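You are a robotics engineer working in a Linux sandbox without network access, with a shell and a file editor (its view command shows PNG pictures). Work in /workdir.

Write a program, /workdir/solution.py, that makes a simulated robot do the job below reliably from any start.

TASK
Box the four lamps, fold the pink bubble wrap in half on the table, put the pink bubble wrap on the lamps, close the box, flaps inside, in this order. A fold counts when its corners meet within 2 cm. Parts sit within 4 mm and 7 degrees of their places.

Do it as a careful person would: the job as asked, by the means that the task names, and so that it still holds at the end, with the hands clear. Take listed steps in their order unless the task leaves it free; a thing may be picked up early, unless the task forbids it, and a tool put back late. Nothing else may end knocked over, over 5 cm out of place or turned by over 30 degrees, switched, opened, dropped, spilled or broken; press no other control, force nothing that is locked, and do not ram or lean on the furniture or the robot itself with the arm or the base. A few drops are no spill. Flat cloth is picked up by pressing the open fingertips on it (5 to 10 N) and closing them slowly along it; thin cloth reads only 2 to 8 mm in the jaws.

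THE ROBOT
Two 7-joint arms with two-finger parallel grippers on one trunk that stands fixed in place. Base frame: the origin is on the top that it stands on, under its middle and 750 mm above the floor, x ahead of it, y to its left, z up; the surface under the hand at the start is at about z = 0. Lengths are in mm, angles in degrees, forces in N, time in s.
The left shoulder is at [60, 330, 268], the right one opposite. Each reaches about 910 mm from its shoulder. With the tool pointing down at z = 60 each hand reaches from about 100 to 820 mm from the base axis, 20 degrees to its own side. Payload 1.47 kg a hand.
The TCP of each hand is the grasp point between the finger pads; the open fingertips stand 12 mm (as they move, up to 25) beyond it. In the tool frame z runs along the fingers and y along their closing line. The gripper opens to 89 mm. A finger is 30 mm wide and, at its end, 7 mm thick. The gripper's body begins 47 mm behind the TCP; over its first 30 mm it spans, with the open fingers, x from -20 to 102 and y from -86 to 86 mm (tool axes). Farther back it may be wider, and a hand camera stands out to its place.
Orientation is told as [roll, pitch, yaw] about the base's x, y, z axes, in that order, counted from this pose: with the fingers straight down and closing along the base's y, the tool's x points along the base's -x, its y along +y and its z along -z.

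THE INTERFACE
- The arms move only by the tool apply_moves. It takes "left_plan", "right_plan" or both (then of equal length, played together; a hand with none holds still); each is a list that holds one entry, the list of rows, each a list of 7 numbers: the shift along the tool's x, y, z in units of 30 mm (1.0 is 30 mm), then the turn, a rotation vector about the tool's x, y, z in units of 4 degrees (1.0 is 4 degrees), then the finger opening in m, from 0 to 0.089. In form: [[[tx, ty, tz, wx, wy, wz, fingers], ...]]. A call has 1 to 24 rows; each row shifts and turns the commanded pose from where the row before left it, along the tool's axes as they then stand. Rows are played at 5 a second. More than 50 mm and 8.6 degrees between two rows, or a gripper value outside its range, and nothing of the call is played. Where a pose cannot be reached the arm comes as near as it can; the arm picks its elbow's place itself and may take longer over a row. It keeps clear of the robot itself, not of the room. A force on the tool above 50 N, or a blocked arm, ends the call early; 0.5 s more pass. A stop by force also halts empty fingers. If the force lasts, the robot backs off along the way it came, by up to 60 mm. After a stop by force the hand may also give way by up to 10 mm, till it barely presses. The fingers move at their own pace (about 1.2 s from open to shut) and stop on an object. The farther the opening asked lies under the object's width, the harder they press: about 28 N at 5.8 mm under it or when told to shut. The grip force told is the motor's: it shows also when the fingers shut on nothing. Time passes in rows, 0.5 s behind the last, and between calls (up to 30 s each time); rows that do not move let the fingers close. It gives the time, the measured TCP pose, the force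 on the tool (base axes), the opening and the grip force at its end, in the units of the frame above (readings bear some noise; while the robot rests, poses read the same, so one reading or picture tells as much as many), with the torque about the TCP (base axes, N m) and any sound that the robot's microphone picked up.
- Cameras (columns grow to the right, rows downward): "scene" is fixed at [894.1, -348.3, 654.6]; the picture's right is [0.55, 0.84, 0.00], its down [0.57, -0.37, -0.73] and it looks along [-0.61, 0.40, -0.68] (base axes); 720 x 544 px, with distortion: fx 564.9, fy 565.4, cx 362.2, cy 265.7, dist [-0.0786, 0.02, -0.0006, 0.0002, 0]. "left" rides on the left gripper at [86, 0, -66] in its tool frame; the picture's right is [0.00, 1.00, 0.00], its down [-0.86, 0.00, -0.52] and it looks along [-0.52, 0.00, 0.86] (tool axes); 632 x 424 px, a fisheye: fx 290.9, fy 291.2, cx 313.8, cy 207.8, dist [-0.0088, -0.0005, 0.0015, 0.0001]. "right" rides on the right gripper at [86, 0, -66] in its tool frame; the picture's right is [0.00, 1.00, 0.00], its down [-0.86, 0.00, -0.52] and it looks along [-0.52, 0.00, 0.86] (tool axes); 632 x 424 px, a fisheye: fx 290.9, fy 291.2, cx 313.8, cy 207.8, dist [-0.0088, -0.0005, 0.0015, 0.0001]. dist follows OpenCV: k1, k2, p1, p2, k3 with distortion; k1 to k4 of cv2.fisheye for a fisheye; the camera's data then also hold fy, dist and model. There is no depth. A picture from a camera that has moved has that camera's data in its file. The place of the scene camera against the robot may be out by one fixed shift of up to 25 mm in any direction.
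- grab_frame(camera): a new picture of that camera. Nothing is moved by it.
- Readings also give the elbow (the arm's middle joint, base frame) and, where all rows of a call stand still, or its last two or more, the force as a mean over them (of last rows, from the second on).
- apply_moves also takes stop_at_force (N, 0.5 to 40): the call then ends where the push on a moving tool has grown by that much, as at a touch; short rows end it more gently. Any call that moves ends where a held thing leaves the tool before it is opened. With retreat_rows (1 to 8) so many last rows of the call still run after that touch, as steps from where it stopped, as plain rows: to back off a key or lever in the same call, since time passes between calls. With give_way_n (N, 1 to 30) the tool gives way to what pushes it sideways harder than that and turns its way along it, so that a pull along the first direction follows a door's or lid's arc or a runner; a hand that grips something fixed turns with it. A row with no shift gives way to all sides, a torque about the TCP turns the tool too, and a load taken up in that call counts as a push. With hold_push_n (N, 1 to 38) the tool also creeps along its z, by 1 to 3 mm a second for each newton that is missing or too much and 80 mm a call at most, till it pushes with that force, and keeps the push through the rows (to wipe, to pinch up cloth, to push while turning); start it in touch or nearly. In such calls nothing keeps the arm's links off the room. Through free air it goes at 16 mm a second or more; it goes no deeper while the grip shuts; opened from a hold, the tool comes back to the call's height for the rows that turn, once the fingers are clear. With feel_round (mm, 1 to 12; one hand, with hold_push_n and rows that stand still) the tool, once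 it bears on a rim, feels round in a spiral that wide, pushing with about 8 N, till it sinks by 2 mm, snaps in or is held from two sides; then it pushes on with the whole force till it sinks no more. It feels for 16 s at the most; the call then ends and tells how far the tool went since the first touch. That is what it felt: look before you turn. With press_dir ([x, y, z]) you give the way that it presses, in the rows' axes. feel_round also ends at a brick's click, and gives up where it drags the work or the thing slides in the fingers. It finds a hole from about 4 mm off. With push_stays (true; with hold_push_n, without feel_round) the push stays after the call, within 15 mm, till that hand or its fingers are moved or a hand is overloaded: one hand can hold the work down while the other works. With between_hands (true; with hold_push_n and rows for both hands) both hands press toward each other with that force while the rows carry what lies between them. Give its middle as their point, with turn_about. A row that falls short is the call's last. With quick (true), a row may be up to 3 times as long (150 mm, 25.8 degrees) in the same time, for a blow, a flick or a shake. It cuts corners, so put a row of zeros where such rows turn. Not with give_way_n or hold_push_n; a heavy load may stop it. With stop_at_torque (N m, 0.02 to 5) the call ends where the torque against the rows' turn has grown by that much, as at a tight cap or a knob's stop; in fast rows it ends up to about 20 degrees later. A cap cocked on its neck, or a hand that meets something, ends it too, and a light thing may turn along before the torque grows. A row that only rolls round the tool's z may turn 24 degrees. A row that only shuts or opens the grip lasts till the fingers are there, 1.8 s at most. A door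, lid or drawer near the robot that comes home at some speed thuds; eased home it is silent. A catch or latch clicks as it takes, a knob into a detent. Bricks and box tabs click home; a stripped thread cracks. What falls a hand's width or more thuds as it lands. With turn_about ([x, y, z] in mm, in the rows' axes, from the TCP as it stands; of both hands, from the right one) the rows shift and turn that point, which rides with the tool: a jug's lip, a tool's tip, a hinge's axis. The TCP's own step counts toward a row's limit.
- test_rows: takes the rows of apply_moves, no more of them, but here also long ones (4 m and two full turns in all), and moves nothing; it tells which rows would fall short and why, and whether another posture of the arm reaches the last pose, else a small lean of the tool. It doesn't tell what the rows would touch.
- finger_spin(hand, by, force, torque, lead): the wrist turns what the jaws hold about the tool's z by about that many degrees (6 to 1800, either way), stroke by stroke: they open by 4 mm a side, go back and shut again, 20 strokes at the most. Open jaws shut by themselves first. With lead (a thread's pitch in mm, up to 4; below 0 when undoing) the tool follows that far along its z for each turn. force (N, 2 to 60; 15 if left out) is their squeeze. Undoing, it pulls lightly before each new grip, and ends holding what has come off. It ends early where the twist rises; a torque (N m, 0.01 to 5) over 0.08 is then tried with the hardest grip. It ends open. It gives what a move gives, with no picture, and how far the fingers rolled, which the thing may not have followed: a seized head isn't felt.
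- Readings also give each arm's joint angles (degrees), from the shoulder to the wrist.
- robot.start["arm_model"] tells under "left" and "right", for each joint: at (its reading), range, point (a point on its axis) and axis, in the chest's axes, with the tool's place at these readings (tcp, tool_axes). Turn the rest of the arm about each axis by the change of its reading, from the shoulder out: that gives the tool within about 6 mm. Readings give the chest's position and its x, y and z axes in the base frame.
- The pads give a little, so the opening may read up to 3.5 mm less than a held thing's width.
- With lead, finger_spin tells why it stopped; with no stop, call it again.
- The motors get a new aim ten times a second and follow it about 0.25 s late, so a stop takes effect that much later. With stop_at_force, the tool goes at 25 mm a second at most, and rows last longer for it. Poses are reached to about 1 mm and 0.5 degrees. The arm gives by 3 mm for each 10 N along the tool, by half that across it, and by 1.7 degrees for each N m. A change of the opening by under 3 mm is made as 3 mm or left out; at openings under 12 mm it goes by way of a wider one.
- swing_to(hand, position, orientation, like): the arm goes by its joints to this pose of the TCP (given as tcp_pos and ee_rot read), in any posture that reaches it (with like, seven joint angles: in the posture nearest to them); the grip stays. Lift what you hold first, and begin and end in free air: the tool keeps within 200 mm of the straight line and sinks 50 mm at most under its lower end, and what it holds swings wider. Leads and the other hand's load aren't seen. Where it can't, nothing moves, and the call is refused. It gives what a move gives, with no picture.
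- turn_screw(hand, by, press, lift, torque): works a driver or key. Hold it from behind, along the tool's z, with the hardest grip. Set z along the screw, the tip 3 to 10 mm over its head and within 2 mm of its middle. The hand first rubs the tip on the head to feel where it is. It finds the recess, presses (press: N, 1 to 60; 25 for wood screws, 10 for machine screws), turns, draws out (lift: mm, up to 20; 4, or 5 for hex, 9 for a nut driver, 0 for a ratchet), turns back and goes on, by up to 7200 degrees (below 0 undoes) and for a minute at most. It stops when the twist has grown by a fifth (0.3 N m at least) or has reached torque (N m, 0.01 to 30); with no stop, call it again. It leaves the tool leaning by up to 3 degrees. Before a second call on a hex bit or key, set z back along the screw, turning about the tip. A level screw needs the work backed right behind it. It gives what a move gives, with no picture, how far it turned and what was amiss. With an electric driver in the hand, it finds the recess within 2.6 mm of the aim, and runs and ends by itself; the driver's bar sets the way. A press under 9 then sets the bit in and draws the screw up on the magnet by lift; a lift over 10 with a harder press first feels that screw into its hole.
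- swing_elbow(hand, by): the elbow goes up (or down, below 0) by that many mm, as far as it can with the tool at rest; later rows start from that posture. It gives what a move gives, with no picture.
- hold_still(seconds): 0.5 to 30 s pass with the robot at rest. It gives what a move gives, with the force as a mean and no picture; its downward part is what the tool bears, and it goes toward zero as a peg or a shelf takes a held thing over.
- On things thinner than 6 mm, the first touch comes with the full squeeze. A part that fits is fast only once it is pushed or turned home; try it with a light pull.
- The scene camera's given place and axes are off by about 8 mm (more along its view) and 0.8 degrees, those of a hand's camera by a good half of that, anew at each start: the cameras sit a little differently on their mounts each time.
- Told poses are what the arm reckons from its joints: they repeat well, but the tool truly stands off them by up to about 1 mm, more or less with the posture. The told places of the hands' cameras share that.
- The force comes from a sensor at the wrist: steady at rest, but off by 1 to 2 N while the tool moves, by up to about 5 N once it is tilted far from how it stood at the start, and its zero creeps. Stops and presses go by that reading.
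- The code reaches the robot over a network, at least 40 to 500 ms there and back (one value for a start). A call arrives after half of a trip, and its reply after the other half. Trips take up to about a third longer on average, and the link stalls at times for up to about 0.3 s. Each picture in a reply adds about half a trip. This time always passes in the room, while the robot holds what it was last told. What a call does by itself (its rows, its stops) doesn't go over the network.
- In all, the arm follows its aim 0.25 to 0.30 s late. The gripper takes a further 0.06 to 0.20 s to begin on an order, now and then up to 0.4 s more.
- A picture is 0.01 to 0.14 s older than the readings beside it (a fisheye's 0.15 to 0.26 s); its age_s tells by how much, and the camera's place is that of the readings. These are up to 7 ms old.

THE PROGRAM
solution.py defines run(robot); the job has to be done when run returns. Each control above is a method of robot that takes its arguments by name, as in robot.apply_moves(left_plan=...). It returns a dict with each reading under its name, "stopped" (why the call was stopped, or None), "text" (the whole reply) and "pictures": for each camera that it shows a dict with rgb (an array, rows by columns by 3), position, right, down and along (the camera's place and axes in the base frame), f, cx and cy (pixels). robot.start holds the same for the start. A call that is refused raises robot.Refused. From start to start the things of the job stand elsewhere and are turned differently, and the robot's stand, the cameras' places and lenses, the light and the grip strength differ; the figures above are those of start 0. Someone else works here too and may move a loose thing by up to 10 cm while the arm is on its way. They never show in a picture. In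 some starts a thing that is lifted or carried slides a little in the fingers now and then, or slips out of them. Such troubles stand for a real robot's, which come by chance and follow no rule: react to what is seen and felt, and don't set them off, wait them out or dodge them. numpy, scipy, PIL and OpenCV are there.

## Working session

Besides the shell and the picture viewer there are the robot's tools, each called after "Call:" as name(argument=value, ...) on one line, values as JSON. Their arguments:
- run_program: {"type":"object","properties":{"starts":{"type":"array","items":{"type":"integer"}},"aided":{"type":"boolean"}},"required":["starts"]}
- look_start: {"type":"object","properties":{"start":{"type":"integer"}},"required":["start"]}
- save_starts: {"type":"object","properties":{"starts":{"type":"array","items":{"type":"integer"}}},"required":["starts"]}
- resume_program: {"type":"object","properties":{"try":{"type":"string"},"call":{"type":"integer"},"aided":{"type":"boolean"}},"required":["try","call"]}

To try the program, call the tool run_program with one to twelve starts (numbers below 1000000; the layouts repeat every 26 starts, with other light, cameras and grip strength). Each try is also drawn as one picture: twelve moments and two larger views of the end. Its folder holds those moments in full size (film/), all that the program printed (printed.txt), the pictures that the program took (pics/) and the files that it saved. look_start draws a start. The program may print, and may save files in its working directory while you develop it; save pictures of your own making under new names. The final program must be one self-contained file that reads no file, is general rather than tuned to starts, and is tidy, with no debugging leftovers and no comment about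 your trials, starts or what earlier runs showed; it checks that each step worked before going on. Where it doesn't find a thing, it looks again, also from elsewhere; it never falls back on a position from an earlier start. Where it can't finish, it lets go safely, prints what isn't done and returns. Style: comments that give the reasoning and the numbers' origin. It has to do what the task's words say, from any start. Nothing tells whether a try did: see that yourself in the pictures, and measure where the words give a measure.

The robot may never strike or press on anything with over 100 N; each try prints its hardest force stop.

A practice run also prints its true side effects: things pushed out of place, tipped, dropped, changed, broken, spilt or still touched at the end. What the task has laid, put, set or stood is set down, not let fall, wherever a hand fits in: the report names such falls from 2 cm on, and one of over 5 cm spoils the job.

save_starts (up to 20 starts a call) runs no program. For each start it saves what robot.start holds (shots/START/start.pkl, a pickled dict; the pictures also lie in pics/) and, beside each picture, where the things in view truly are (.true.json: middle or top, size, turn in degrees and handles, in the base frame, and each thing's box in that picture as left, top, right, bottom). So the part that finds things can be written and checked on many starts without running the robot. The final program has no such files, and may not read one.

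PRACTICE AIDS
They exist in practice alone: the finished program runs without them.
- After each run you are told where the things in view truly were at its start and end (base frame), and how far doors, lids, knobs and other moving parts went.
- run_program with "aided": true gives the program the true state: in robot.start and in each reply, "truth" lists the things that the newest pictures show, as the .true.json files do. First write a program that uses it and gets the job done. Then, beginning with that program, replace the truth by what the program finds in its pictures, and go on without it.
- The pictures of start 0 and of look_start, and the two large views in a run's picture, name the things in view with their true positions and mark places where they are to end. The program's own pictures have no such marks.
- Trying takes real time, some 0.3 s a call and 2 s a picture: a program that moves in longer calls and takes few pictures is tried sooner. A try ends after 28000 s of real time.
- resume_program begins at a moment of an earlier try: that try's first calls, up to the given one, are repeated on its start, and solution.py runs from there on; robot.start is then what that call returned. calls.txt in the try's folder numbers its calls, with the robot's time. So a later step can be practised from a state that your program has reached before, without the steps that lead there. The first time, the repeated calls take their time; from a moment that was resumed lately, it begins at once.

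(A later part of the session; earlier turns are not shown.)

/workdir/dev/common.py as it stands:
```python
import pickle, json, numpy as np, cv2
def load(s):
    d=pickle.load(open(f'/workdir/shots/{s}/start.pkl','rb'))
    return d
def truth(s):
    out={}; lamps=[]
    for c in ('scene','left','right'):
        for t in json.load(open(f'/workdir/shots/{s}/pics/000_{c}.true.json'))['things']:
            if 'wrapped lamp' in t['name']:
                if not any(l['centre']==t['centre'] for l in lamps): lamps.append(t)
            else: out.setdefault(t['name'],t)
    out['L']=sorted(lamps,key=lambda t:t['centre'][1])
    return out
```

View /workdir/dev/m0.png

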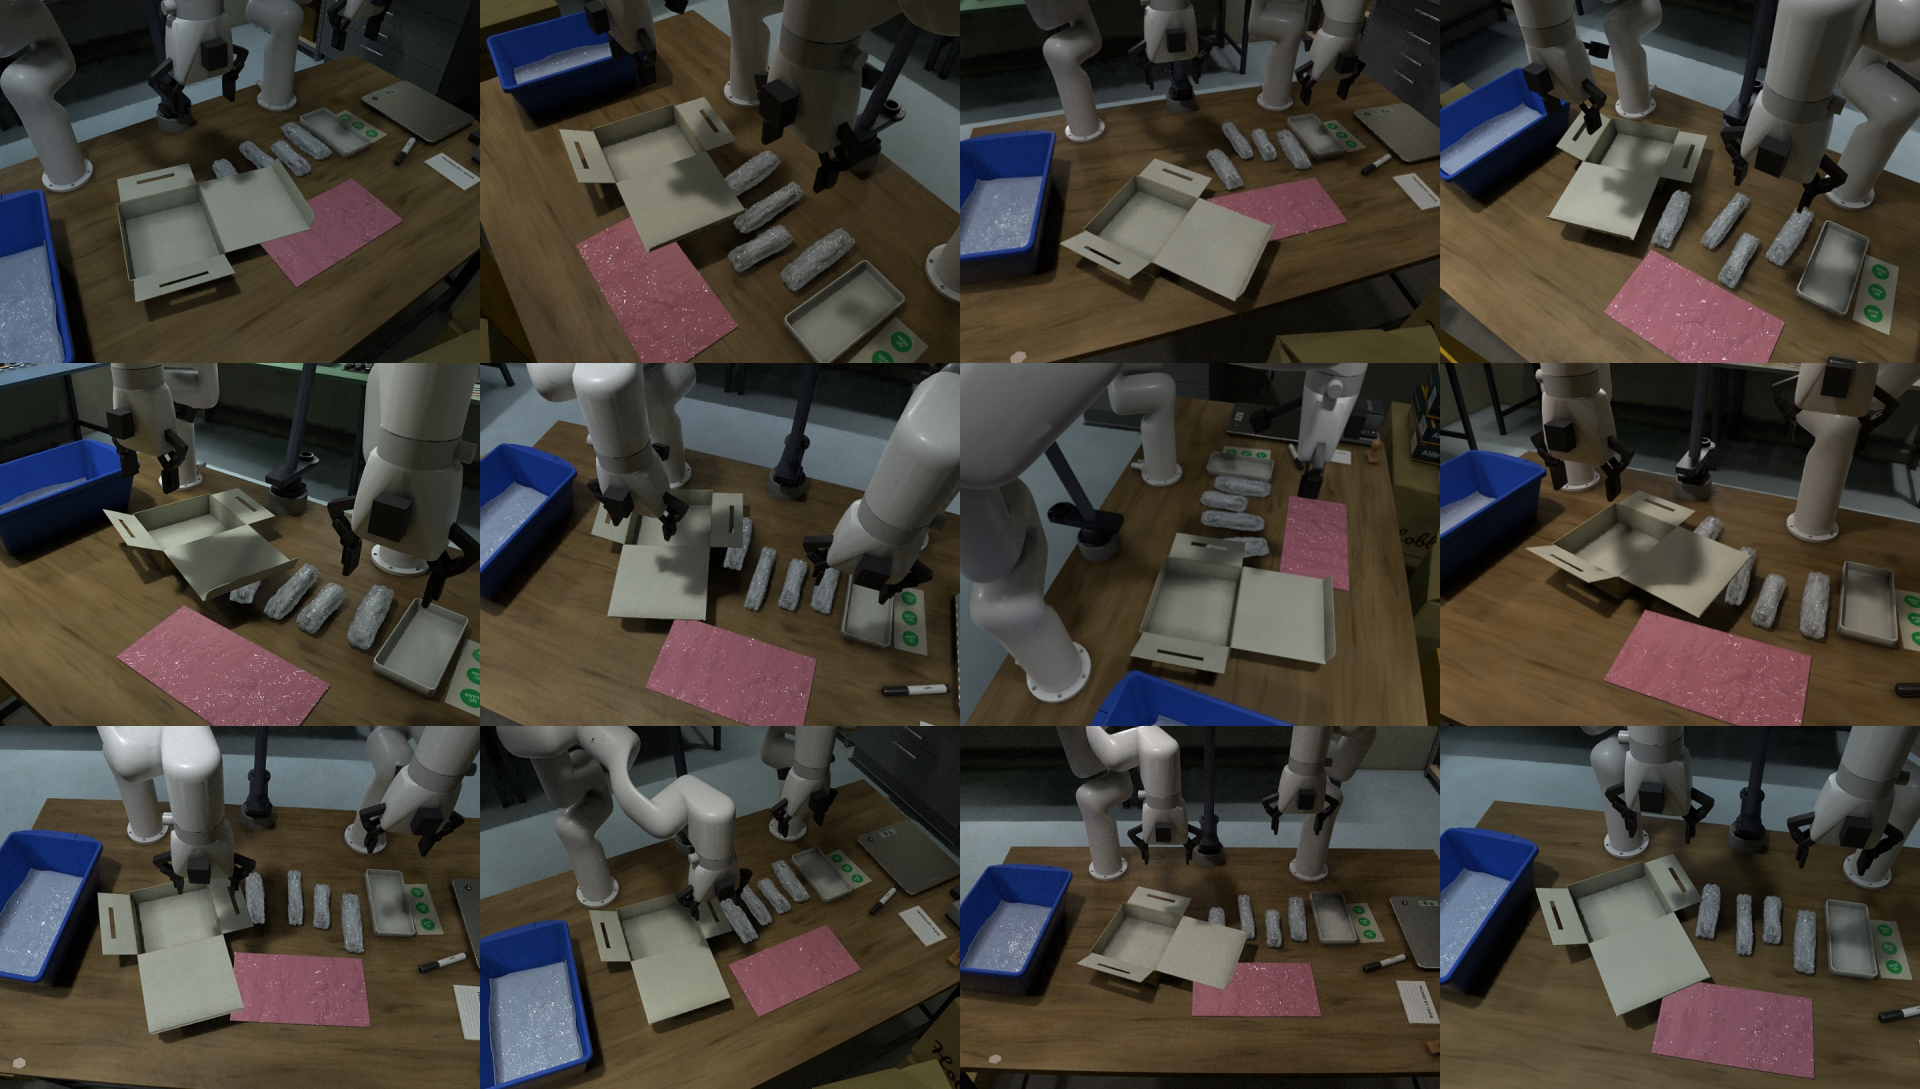

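```bash
cd /workdir; cat > dev/layouts.py <<'E'
import sys; sys.path.insert(0,'/workdir/dev')
from common import *
def draw(s):
    t=truth(s)
    sc=0.42
    im=np.full((330,440,3),255,np.uint8)
    P=lambda p:(int((550-p[1])*sc),int((780-p[0])*sc))
    def poly(pts,c,th=1): cv2.polylines(im,[np.array([P(p) for p in pts])],True,c,th,cv2.LINE_AA)
    def rect(c,sx,sy,yaw):
        a=np.radians(yaw); u=np.array([np.cos(a),np.sin(a)]); v=np.array([-u[1],u[0]]); c=np.array(c[:2])
        return [c+i*u*sx/2+j*v*sy/2 for i,j in((1,1),(1,-1),(-1,-1),(-1,1))]
    b=t['mailer box']; l=t['mailer box lid']
    c=np.array(b['centre'][:2]); v=np.array(l['pivot'][:2])-c; v/=np.linalg.norm(v); u=np.array([v[1],-v[0]])
    yaw=np.degrees(np.arctan2(u[1],u[0]))
    poly(rect(c,200,182,yaw),(0,0,0),2)
    poly(rect(c+v*182,200,182,yaw),(0,150,0))
    poly(rect(c+u*137,74,170,yaw),(200,0,0))
    poly(rect(c-u*137,74,170,yaw),(200,100,0))
    poly(t['pink bubble wrap']['own_corners'],(200,0,255))
    for L in t['L']: poly(rect(L['centre'],L['size'][0],L['size'][1],L['yaw']),(0,0,200))
    if 'white weighing tray' in t:
        L=t['white weighing tray']; poly(rect(L['centre'],L['size'][0],L['size'][1],L['yaw']),(100,100,100))
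    for y in(330,-330): cv2.circle(im,P((60,y)),int(60*sc),(0,0,0),1)
    cv2.putText(im,f'{s} yaw {yaw:.0f}',(5,20),0,0.6,(0,0,0),1)
    cv2.rectangle(im,(0,0),(439,329),(0,0,0))
    return im
ims=[draw(s) for s in range(26)]+[np.zeros((330,440,3),np.uint8)]*6
for k in range(2):
    cv2.imwrite(f'/workdir/dev/lay{k}.png',np.vstack([np.hstack(ims[k*16+i*4:k*16+i*4+4]) for i in range(4 if k==0 else 3)]))
E
python3 dev/layouts.py; python3 - <<'E'
import sys; sys.path.insert(0,'/workdir/dev')
from common import *
for s in (0,3,6,12,19,22):
    t=truth(s)
    for k in t:
        if 'mailer' in k or k in('table','lamps'): print(s,t[k])
E
```

```text
0 {'name': 'mailer box', 'centre': [399.0, -199.0, 30.0], 'size': [200.0, 182.0, 60.0], 'yaw': -13.0, 'tilt': 0, 'foot_top_z': [0.0, 60.0], 'box': [174, 275, 339, 445]}
0 {'name': 'table', 'top': [350.0, 50.0, 0.0], 'size': [1460.0, 800.0], 'yaw': -90.0}
0 {'name': 'lamps', 'top': [399.0, -199.0, 45.0], 'size': [190.0, 172.0], 'yaw': -13.0}
0 {'name': 'mailer box lid', 'centre': [440.0, -23.0, 60.0], 'handles': [[458.0, 55.0, 58.0]], 'moves': 'turns', 'axis': [-0.97, 0.23, 0.0], 'pivot': [420.0, -110.0, 62.0], 'now': 180.9, 'shut_open': [0.0, 180.0], 'box': [298, 249, 466, 378]}
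0 {'name': 'mailer box left flap', 'centre': [266.0, -165.0, 58.0], 'handles': [[233.0, -160.0, 57.0]], 'moves': 'turns', 'axis': [-0.23, -0.97, 0.0], 'pivot': [302.0, -176.0, 58.0], 'now': 180.1, 'shut_open': [0.0, 180.0], 'box': [176, 245, 295, 304]}
0 {'name': 'mailer box tuck flap', 'centre': [460.0, 68.0, 74.0], 'handles': [[462.0, 71.0, 80.0]], 'moves': 'turns', 'axis': [0.97, -0.23, 0.0], 'pivot': [460.0, 62.0, 60.0], 'now': 68.0, 'shut_open': [90.0, 0.0], 'box': [408, 237, 472, 341]}
0 {'name': 'mailer box right flap', 'centre': [529.0, -226.0, 76.0], 'handles': [[557.0, -236.0, 90.0]], 'moves': 'turns', 'axis': [0.23, 0.97, 0.0], 'pivot': [496.0, -221.0, 58.0], 'now': 152.1, 'shut_open': [0.0, 180.0], 'box': [200, 380, 353, 455]}
3 {'name': 'mailer box', 'centre': [251.0, -189.0, 30.0], 'size': [200.0, 182.0, 60.0], 'yaw': -74.0, 'tilt': 0, 'foot_top_z': [0.0, 60.0], 'box': [216, 175, 360, 290]}
3 {'name': 'table', 'top': [350.0, 50.0, 0.0], 'size': [1460.0, 800.0], 'yaw': -90.0}
3 {'name': 'lamps', 'top': [251.0, -189.0, 45.0], 'size': [190.0, 172.0], 'yaw': -74.0}
3 {'name': 'mailer box lid', 'centre': [424.0, -139.0, 61.0], 'handles': [[501.0, -116.0, 59.0]], 'moves': 'turns', 'axis': [-0.28, 0.96, 0.0], 'pivot': [338.0, -164.0, 62.0], 'now': 180.4, 'shut_open': [0.0, 180.0], 'box': [161, 242, 329, 360]}
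3 {'name': 'mailer box tuck flap', 'centre': [513.0, -112.0, 75.0], 'handles': [[517.0, -112.0, 81.0]], 'moves': 'turns', 'axis': [0.28, -0.96, 0.0], 'pivot': [508.0, -114.0, 61.0], 'now': 68.0, 'shut_open': [90.0, 0.0], 'box': [157, 323, 288, 359]}
3 {'name': 'mailer box right flap', 'centre': [290.0, -316.0, 76.0], 'handles': [[296.0, -345.0, 90.0]], 'moves': 'turns', 'axis': [0.96, 0.28, 0.0], 'pivot': [279.0, -285.0, 58.0], 'now': 152.0, 'shut_open': [0.0, 180.0], 'box': [174, 158, 256, 242]}
3 {'name': 'mailer box left flap', 'centre': [215.0, -56.0, 58.0], 'handles': [[203.0, -26.0, 57.0]], 'moves': 'turns', 'axis': [-0.96, -0.28, 0.0], 'pivot': [223.0, -93.0, 58.0], 'now': 180.1, 'shut_open': [0.0, 180.0], 'box': [331, 196, 401, 274]}
6 {'name': 'mailer box', 'centre': [287.0, -130.0, 30.0], 'size': [200.0, 182.0, 60.0], 'yaw': -87.0, 'tilt': 0, 'foot_top_z': [0.0, 60.0], 'box': [268, 288, 425, 447]}
6 {'name': 'table', 'top': [350.0, 100.0, 0.0], 'size': [1460.0, 800.0], 'yaw': -90.0}
6 {'name': 'lamps', 'top': [287.0, -130.0, 45.0], 'size': [190.0, 172.0], 'yaw': -87.0}
6 {'name': 'mailer box lid', 'centre': [467.0, -121.0, 60.0], 'handles': [[548.0, -117.0, 58.0]], 'moves': 'turns', 'axis': [-0.05, 1.0, 0.0], 'pivot': [378.0, -125.0, 62.0], 'now': 180.9, 'shut_open': [0.0, 180.0], 'box': [407, 305, 550, 453]}
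6 {'name': 'mailer box tuck flap', 'centre': [560.0, -116.0, 74.0], 'handles': [[564.0, -116.0, 80.0]], 'moves': 'turns', 'axis': [0.05, -1.0, 0.0], 'pivot': [554.0, -117.0, 60.0], 'now': 68.0, 'shut_open': [90.0, 0.0], 'box': [543, 317, 565, 448]}
6 {'name': 'mailer box left flap', 'centre': [283.0, 7.0, 58.0], 'handles': [[279.0, 40.0, 57.0]], 'moves': 'turns', 'axis': [-1.0, -0.05, 0.0], 'pivot': [282.0, -30.0, 58.0], 'now': 180.1, 'shut_open': [0.0, 180.0], 'box': [313, 254, 429, 306]}
6 {'name': 'mailer box right flap', 'centre': [296.0, -262.0, 76.0], 'handles': [[295.0, -292.0, 90.0]], 'moves': 'turns', 'axis': [1.0, 0.05, 0.0], 'pivot': [292.0, -230.0, 58.0], 'now': 152.1, 'shut_open': [0.0, 180.0], 'box': [255, 403, 403, 466]}
12 {'name': 'mailer box', 'centre': [466.0, -271.0, 30.0], 'size': [200.0, 182.0, 60.0], 'yaw': 76.0, 'tilt': 0, 'foot_top_z': [0.0, 60.0], 'box': [251, 287, 420, 426]}
12 {'name': 'table', 'top': [350.0, -50.0, 0.0], 'size': [1460.0, 800.0], 'yaw': -90.0}
12 {'name': 'lamps', 'top': [466.0, -271.0, 45.0], 'size': [190.0, 172.0], 'yaw': 76.0}
12 {'name': 'mailer box right flap', 'centre': [497.0, -142.0, 76.0], 'handles': [[506.0, -114.0, 90.0]], 'moves': 'turns', 'axis': [-0.97, 0.25, 0.0], 'pivot': [491.0, -174.0, 58.0], 'now': 152.1, 'shut_open': [0.0, 180.0], 'box': [355, 260, 451, 341]}
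12 {'name': 'mailer box lid', 'centre': [292.0, -226.0, 60.0], 'handles': [[213.0, -206.0, 58.0]], 'moves': 'turns', 'axis': [-0.25, -0.97, 0.0], 'pivot': [378.0, -249.0, 62.0], 'now': 180.9, 'shut_open': [0.0, 180.0], 'box': [204, 243, 354, 330]}
12 {'name': 'mailer box left flap', 'centre': [430.0, -403.0, 58.0], 'handles': [[424.0, -436.0, 57.0]], 'moves': 'turns', 'axis': [0.97, -0.25, 0.0], 'pivot': [441.0, -368.0, 58.0], 'now': 180.1, 'shut_open': [0.0, 180.0], 'box': [207, 332, 307, 417]}
12 {'name': 'mailer box tuck flap', 'centre': [201.0, -204.0, 74.0], 'handles': [[198.0, -202.0, 80.0]], 'moves': 'turns', 'axis': [0.25, 0.97, 0.0], 'pivot': [207.0, -205.0, 60.0], 'now': 68.0, 'shut_open': [90.0, 0.0], 'box': [202, 231, 300, 278]}
19 {'name': 'mailer box', 'centre': [389.0, -183.0, 30.0], 'size': [200.0, 182.0, 60.0], 'yaw': -36.0, 'tilt': 0, 'foot_top_z': [0.0, 60.0], 'box': [162, 248, 346, 405]}
19 {'name': 'table', 'top': [350.0, 50.0, 0.0], 'size': [1460.0, 800.0], 'yaw': -90.0}
19 {'name': 'lamps', 'top': [389.0, -183.0, 45.0], 'size': [190.0, 172.0], 'yaw': -36.0}
19 {'name': 'mailer box right flap', 'centre': [499.0, -259.0, 76.0], 'handles': [[521.0, -278.0, 90.0]], 'moves': 'turns', 'axis': [0.58, 0.81, 0.0], 'pivot': [470.0, -242.0, 58.0], 'now': 152.3, 'shut_open': [0.0, 180.0], 'box': [120, 319, 248, 393]}
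19 {'name': 'mailer box lid', 'centre': [494.0, -38.0, 53.0], 'handles': [[541.0, 28.0, 44.0]], 'moves': 'turns', 'axis': [-0.81, 0.58, 0.0], 'pivot': [442.0, -110.0, 62.0], 'now': 185.6, 'shut_open': [0.0, 180.0], 'box': [250, 292, 447, 458]}
19 {'name': 'mailer box left flap', 'centre': [280.0, -102.0, 49.0], 'handles': [[253.0, -86.0, 40.0]], 'moves': 'turns', 'axis': [-0.58, -0.81, 0.0], 'pivot': [308.0, -125.0, 58.0], 'now': 194.3, 'shut_open': [0.0, 180.0], 'box': [264, 237, 373, 292]}
19 {'name': 'mailer box tuck flap', 'centre': [549.0, 39.0, 59.0], 'handles': [[552.0, 42.0, 65.0]], 'moves': 'turns', 'axis': [0.81, -0.58, 0.0], 'pivot': [545.0, 33.0, 45.0], 'now': 68.0, 'shut_open': [90.0, 0.0], 'box': [360, 347, 455, 455]}
22 {'name': 'mailer box', 'centre': [385.0, -196.0, 30.0], 'size': [200.0, 182.0, 60.0], 'yaw': -95.0, 'tilt': 0, 'foot_top_z': [0.0, 60.0], 'box': [276, 261, 474, 456]}
22 {'name': 'table', 'top': [350.0, 50.0, 0.0], 'size': [1460.0, 800.0], 'yaw': -90.0}
22 {'name': 'lamps', 'top': [385.0, -196.0, 45.0], 'size': [190.0, 172.0], 'yaw': -95.0}
22 {'name': 'mailer box left flap', 'centre': [399.0, -60.0, 58.0], 'handles': [[399.0, -27.0, 57.0]], 'moves': 'turns', 'axis': [-1.0, 0.09, 0.0], 'pivot': [393.0, -97.0, 58.0], 'now': 180.1, 'shut_open': [0.0, 180.0], 'box': [269, 224, 407, 296]}
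22 {'name': 'mailer box lid', 'centre': [564.0, -212.0, 60.0], 'handles': [[645.0, -218.0, 58.0]], 'moves': 'turns', 'axis': [0.09, 1.0, 0.0], 'pivot': [475.0, -204.0, 62.0], 'now': 180.9, 'shut_open': [0.0, 180.0], 'box': [410, 229, 607, 383]}
22 {'name': 'mailer box tuck flap', 'centre': [657.0, -219.0, 74.0], 'handles': [[661.0, -220.0, 80.0]], 'moves': 'turns', 'axis': [-0.09, -1.0, 0.0], 'pivot': [651.0, -219.0, 60.0], 'now': 68.0, 'shut_open': [90.0, 0.0], 'box': [530, 216, 617, 339]}
22 {'name': 'mailer box right flap', 'centre': [376.0, -329.0, 76.0], 'handles': [[371.0, -358.0, 90.0]], 'moves': 'turns', 'axis': [1.0, -0.09, 0.0], 'pivot': [376.0, -296.0, 58.0], 'now': 152.1, 'shut_open': [0.0, 180.0], 'box': [329, 386, 501, 471]}
```

View /workdir/dev/lay0.png

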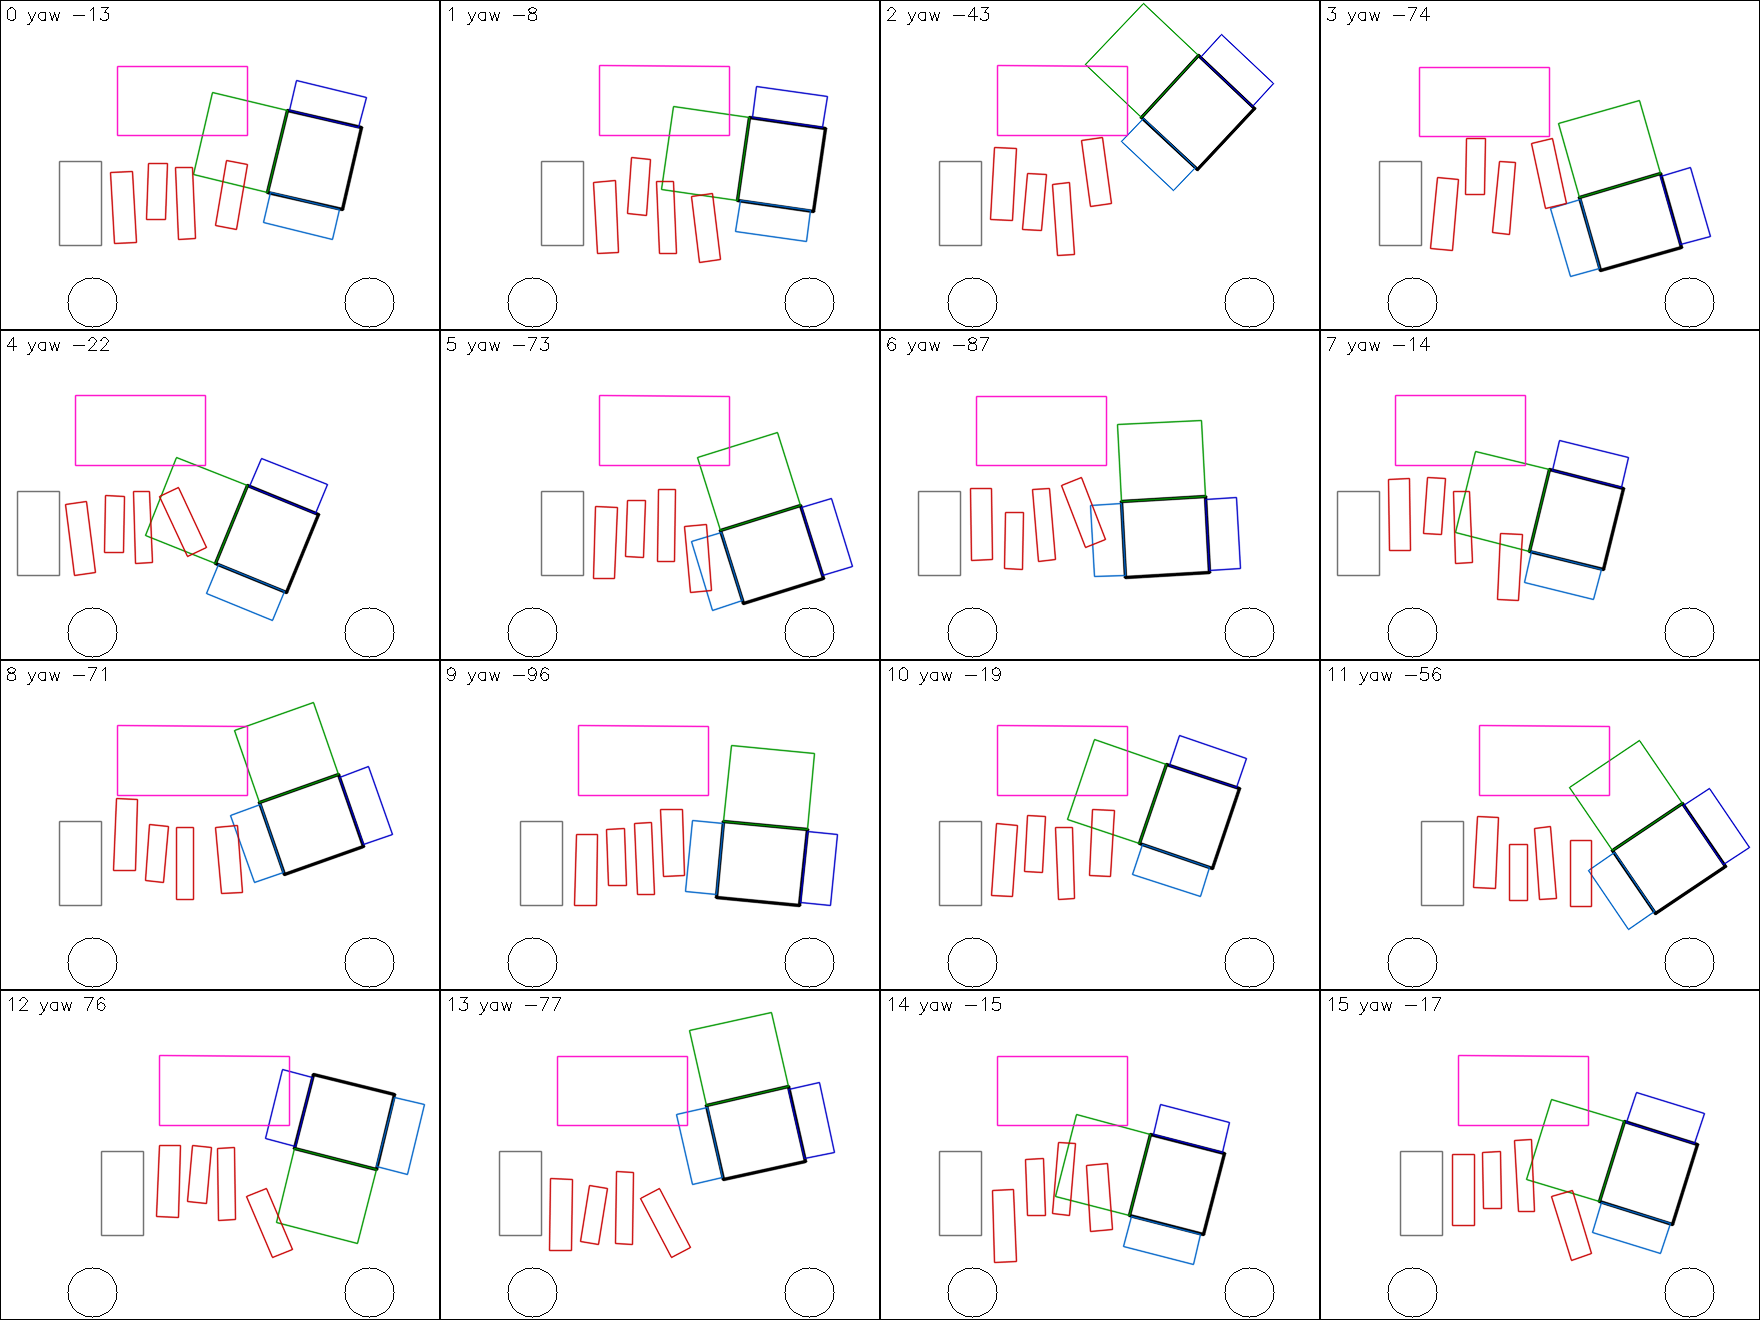

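View /workdir/dev/lay1.png

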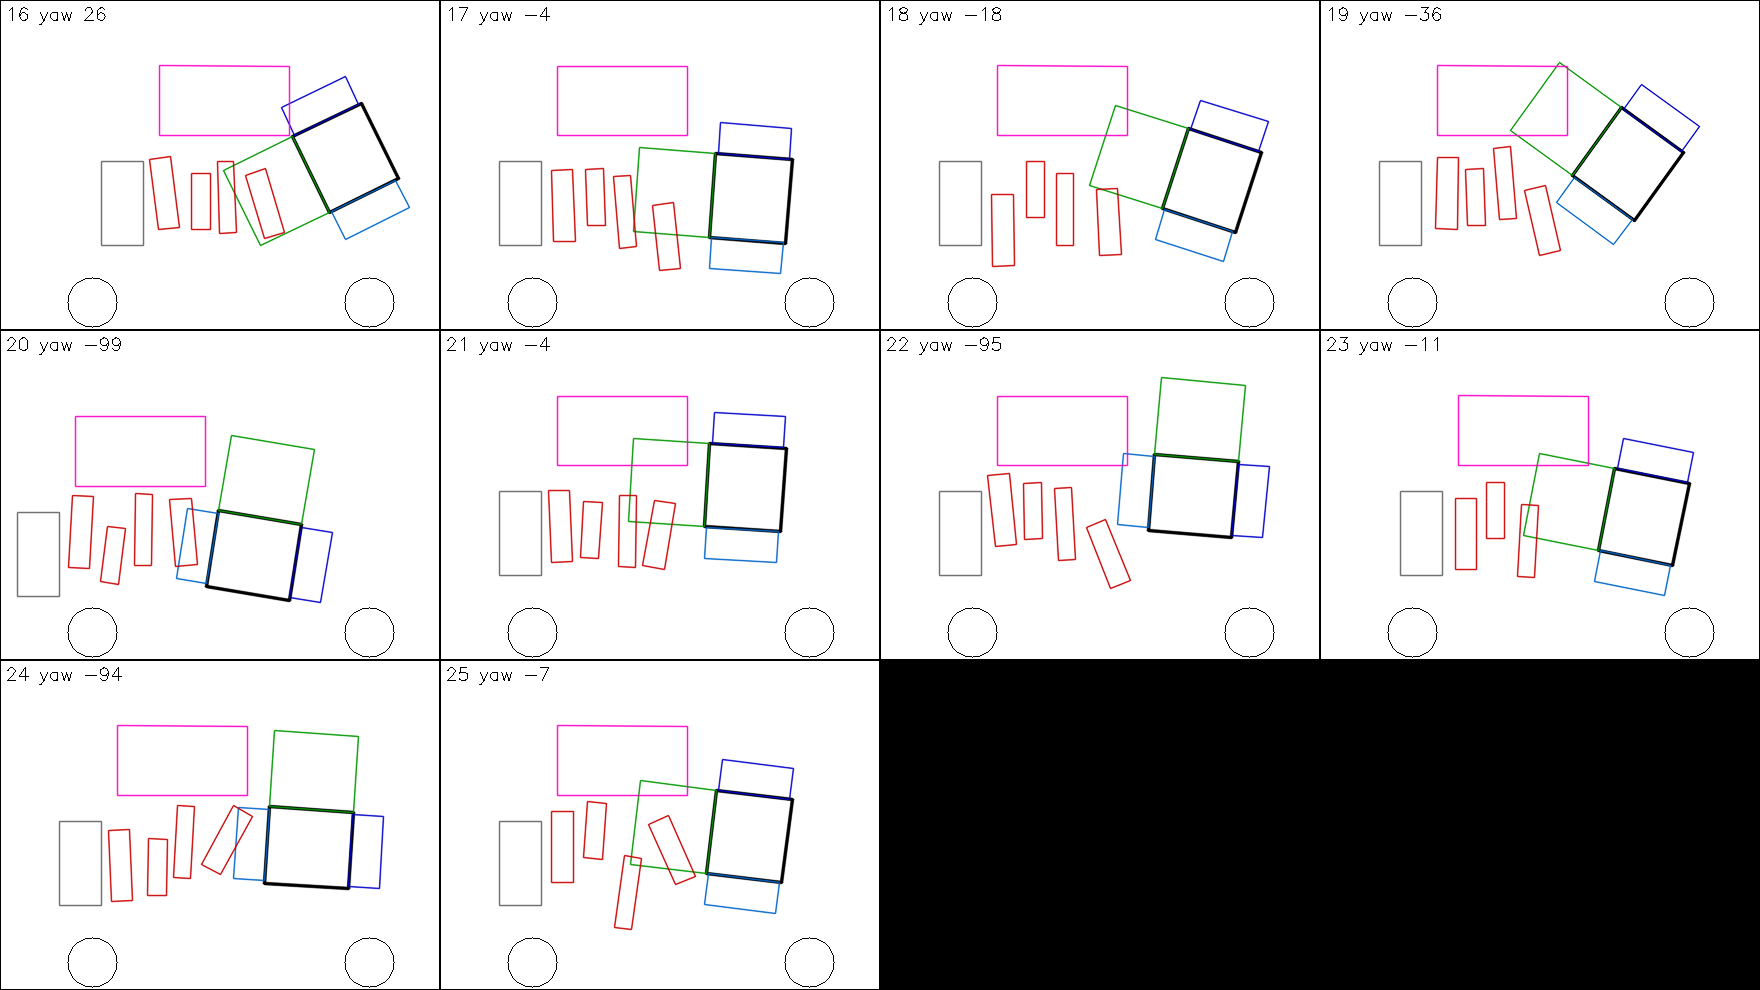

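```bash
cd /workdir; python3 - <<'E'
import sys; sys.path.insert(0,'/workdir/dev')
from common import *
def up(s,c,box,k):
    im=load(s)['pictures'][c]['rgb'][box[1]:box[3],box[0]:box[2]]
    im=(255*(im/255.)**0.7).astype(np.uint8)
    return cv2.resize(im,None,fx=k,fy=k,interpolation=cv2.INTER_CUBIC)[:,:,::-1]
a=up(0,'scene',(150,0,510,470),2.2); b=up(6,'scene',(220,0,580,470),2.2)
cv2.imwrite('dev/a.png',np.hstack([a,b]))
ims=[np.hstack([load(s)['pictures'][c]['rgb'] for c in('right','left')]) for s in (4,16,3)]
cv2.imwrite('dev/b.png',np.vstack(ims)[:,:,::-1])
E
```

```text
(no output)
```

View /workdir/dev/a.png

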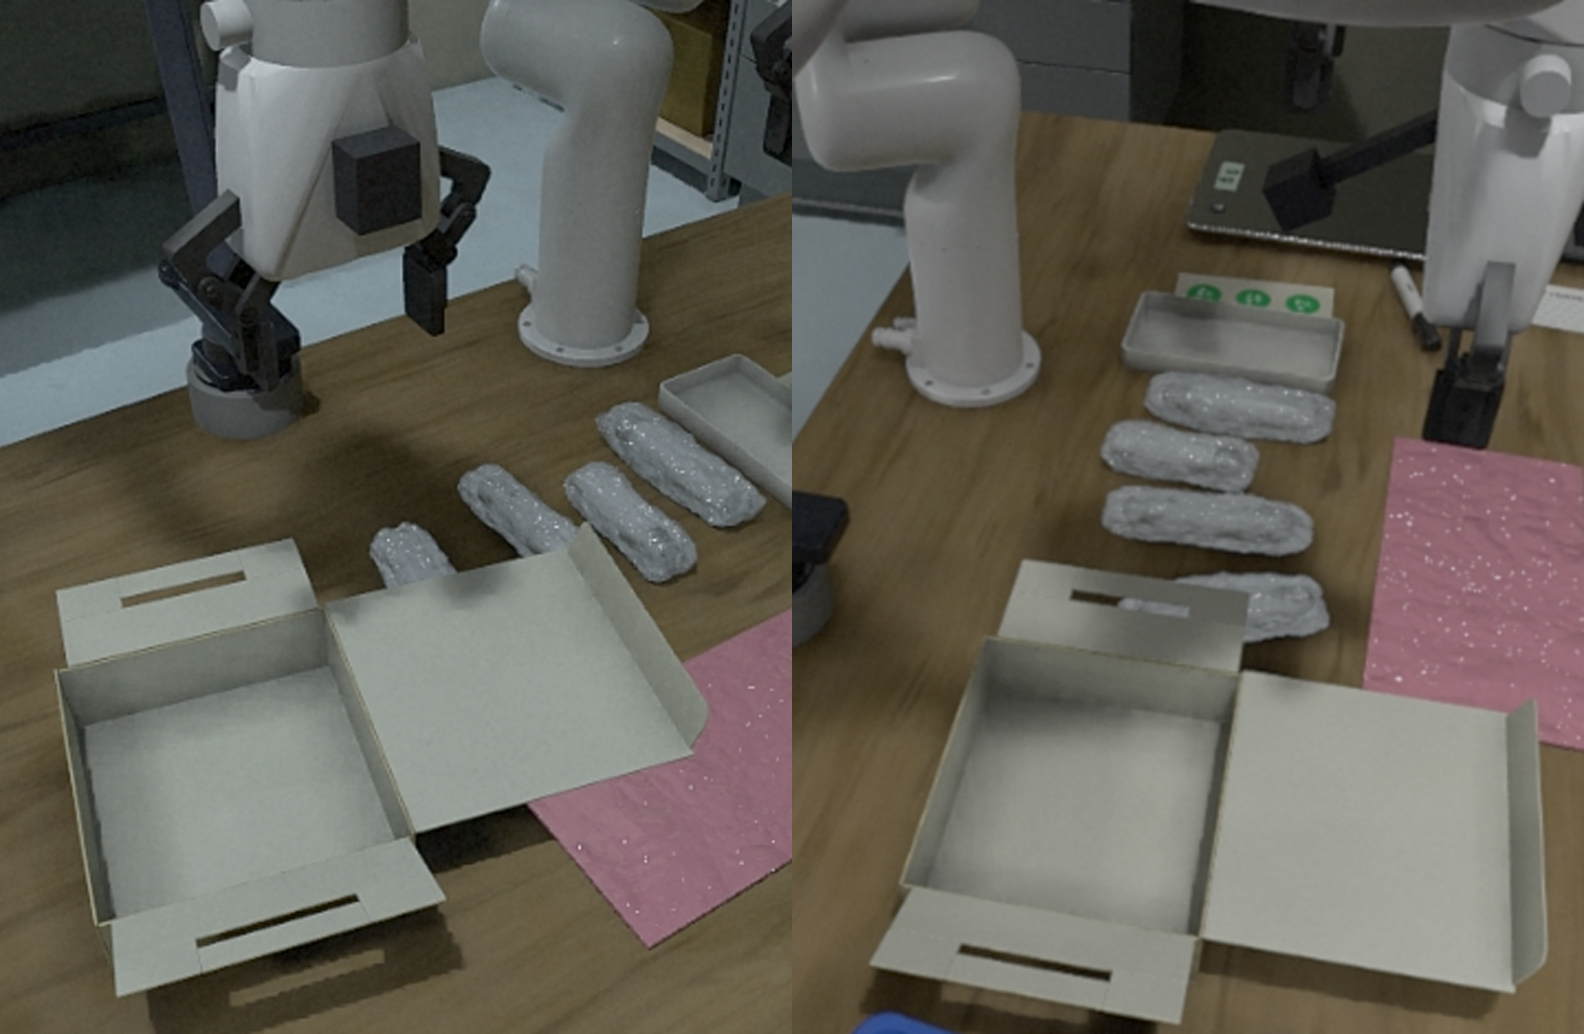

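View /workdir/dev/b.png

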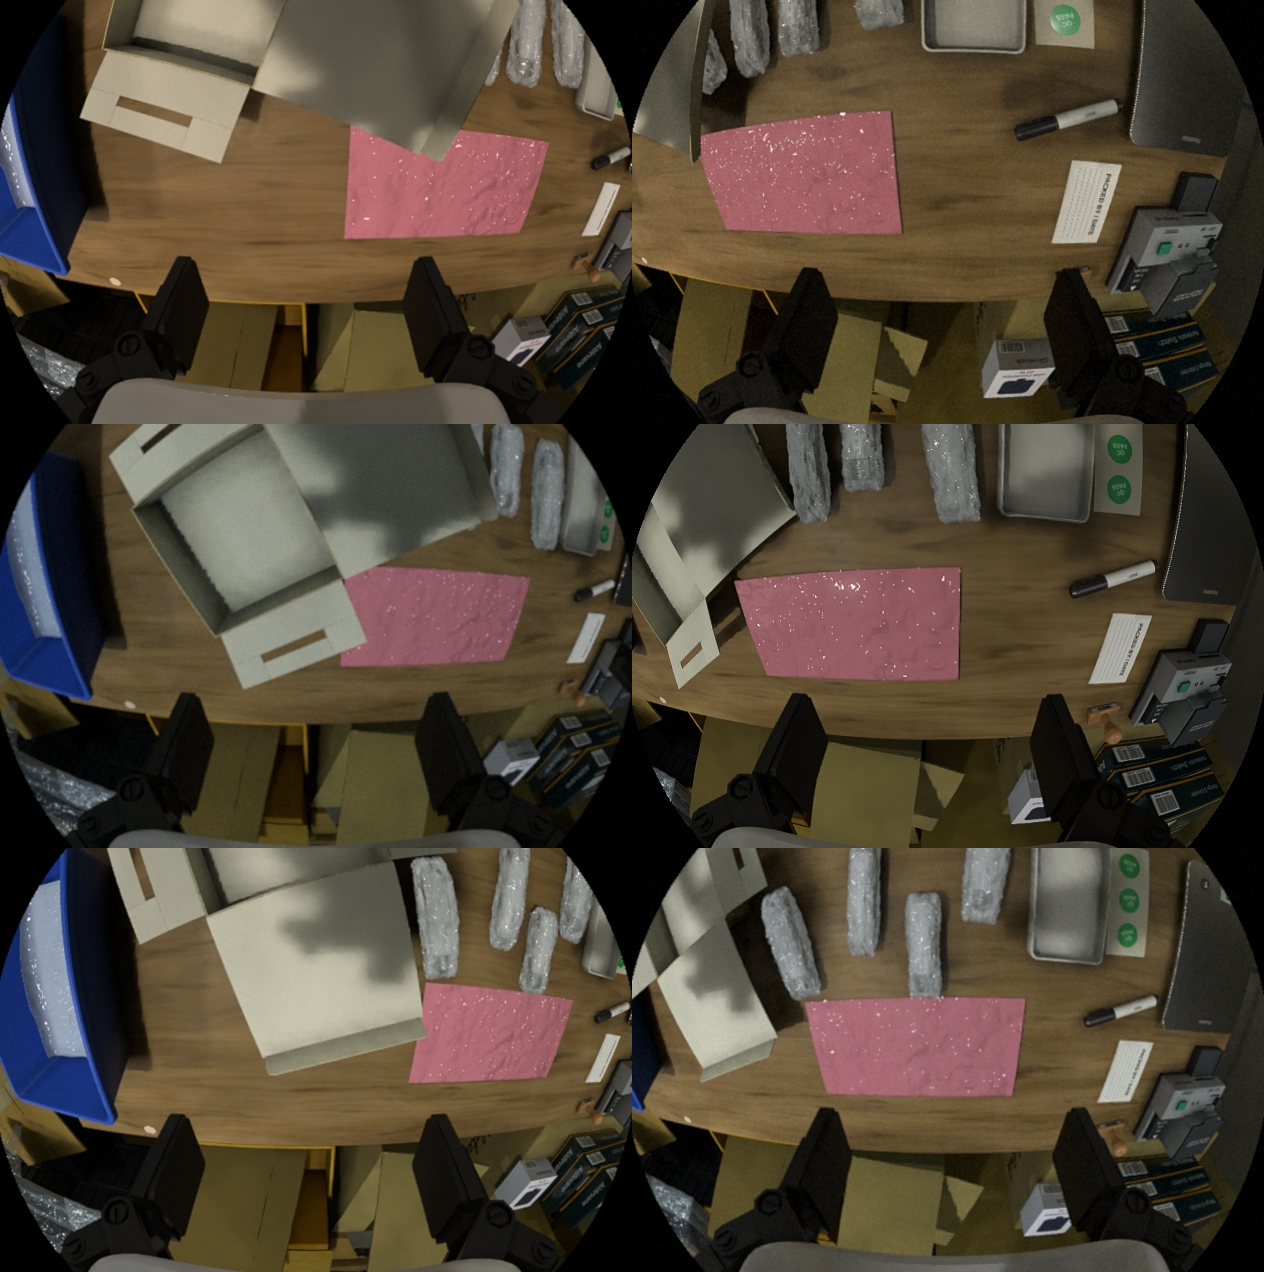

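```bash
cd /workdir; cat > dev/lib.py <<'E'
import time, json, pickle
import numpy as np, cv2
from scipy.spatial.transform import Rotation as Rot, Slerp
R0=np.diag([-1.,1.,-1.])
Z=np.array([0,0,1.])
def unit(v): v=np.asarray(v,float); return v/np.linalg.norm(v)
def rpy2R(r): return Rot.from_euler('xyz',r,degrees=True).as_matrix()@R0
def R2rpy(R): return Rot.from_matrix(R@R0).as_euler('xyz',degrees=True)
def rot(axis,deg): return Rot.from_rotvec(unit(axis)*np.radians(deg)).as_matrix()
def down(yaw): return rpy2R([0,0,yaw])
def frame(z,x):
    z=unit(z); x=np.asarray(x,float); x=unit(x-z*(x@z)); return np.column_stack([x,np.cross(z,x),z])
np.set_printoptions(precision=1,suppress=True,linewidth=200)
class Bot:
    def __init__(s,robot):
        s.r=robot; s.last=robot.start; s.truth={}; s.take(robot.start); s.n=0
        s.p={};s.R={};s.g={}
        for h in('left','right'): s.sync(h); s.g[h]=min(89,s.last[h+'_grip_width']+0.3)
    def take(s,rep):
        if 'left_tcp_pos' in rep: s.last=rep
        s.rep=rep
        tr=rep.get('truth')
        if tr:
            if isinstance(tr,dict): tr=tr.get('things',tr)
            for t in tr:
                n=t['name']
                if 'wrapped lamp' in n: n='lamp%d'%round(max(t['size']))
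                s.truth[n]=t
        return rep
    def pos(s,h): return np.array(s.last[h+'_tcp_pos'],float)
    def ori(s,h): return rpy2R(s.last[h+'_ee_rot'])
    def force(s,h): return np.array(s.last[h+'_ft_force'],float)
    def width(s,h): return s.last[h+'_grip_width']
    def sync(s,h): s.p[h]=s.pos(h); s.R[h]=s.ori(h)
    def poses(s,h,way,step=45,turn=8):
        p,R,g=s.p[h],s.R[h],s.g[h]; out=[]
        for w in way:
            q=p if w[0] is None else np.asarray(w[0],float); Q=R if len(w)<2 or w[1] is None else w[1]; f=g if len(w)<3 or w[2] is None else w[2]
            rv=Rot.from_matrix(R.T@Q).as_rotvec()
            n=max(1,int(np.ceil(max(np.linalg.norm(q-p)/step,np.degrees(np.linalg.norm(rv))/turn)-1e-6)), w[3] if len(w)>3 else 1)
            for i in range(1,n+1): out.append((p+(q-p)*i/n,R@Rot.from_rotvec(rv*i/n).as_matrix(),g+(f-g)*i/n))
            p,R,g=q,Q,f
        return out
    def rows(s,h,poses):
        p,R=s.p[h],s.R[h]; rows=[]
        for q,Q,g in poses:
            rows.append([*(R.T@(q-p)/30),*(np.degrees(Rot.from_matrix(R.T@Q).as_rotvec())/4),min(max(g,0),89)/1000]); p,R=q,Q
        return [[float(x) for x in r] for r in rows]
    def play(s,plans,**kw):
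        n=max(len(v) for v in plans.values())
        plans={h:v+[v[-1]]*(n-len(v)) for h,v in plans.items()}
        for i in range(0,n,24):
            rep=s.take(s.r.apply_moves(**{h+'_plan':[s.rows(h,v[i:i+24])] for h,v in plans.items()},**kw))
            for h,v in plans.items(): s.p[h],s.R[h],s.g[h]=v[i:i+24][-1]
            if rep['stopped'] or 'hold_push_n' in kw or 'give_way_n' in kw:
                for h in plans: s.sync(h)
            if rep['stopped']: print('   stopped:',rep['stopped']); break
        return rep
    def go(s,h,*way,step=45,turn=8,**kw):
        return s.play({h:s.poses(h,way,step,turn)},**kw)
    def grip(s,h,g,n=1,**kw): return s.play({h:[(s.p[h],s.R[h],g)]*n},**kw)
    def look(s,c='scene'):
        rep=s.take(s.r.grab_frame(camera=c)); return rep['pictures'][c]
    def st(s,h,tag=''):
        print(tag,h,'t=%.1f'%s.last['clock'],'pos',s.pos(h),'err',s.pos(h)-s.p[h],'rot',s.last[h+'_ee_rot'],'F',s.force(h),'w',s.width(h),'gf',s.last[h+'_grasp_force'])
    def boxst(s,tag=''):
        t=s.truth; b=t['mailer box']
        print(tag,'BOX',b['centre'],b['yaw'],b['tilt'],{k[11:]:t[k]['now'] for k in t if k.startswith('mailer box ')})
    def boxframe(s):
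        t=s.truth; c=np.array(t['mailer box']['centre'],float); c[2]=0
        v=np.array(t['mailer box lid']['pivot'],float)-c; v[2]=0; v=unit(v); u=np.cross(v,Z)
        return c,u,v
E
cat > dev/mk.sh <<'E'
#!/bin/bash
cd /workdir; cat dev/lib.py dev/$1 > solution.py; python3 -m py_compile solution.py
E
chmod +x dev/mk.sh
cat > dev/e1.py <<'E'
def run(robot):
    b=Bot(robot); b.boxst()
    print(type(robot.start.get('truth')), [x for x in dir(robot) if not x.startswith('_')])
    c,u,v=b.boxframe()
    yaw=np.degrees(np.arctan2(u[1],u[0]))
    t0=time.time()
    rep=b.go('left',([300,330,300],down(0)))
    print(time.time()-t0, list(rep.keys()), list(rep['pictures'].keys())); print(rep['text'])
    h='right'
    hinge=c+v*91+Z*62
    def lidpt(a,r,n=0):  # a=0 shut; n: toward the inner side
        a=np.radians(a); d=-v*np.cos(a)+Z*np.sin(a); m=-v*np.sin(a)-Z*np.cos(a)
        return hinge+d*r+m*n
    p=lidpt(181,176)+v*8+Z*25
    b.go(h,(p+Z*100,down(yaw),30),(p,None,None)); b.st(h); b.boxst()
    b.grip(h,0); b.st(h); b.look(); b.look(h); b.boxst()
    for a in (170,160,150,140,130,120,110):
        b.go(h,(lidpt(a,176)+v*8+Z*25,),step=10); b.st(h,a); b.look(); b.boxst()
    b.grip(h,30); b.look(); b.boxst()
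    b.go(h,(b.p[h]+Z*60,)); b.look(); b.boxst()
    b.take(robot.hold_still(seconds=5)); b.look(); b.boxst()
E
dev/mk.sh e1.py
```

```text
(no output)
```

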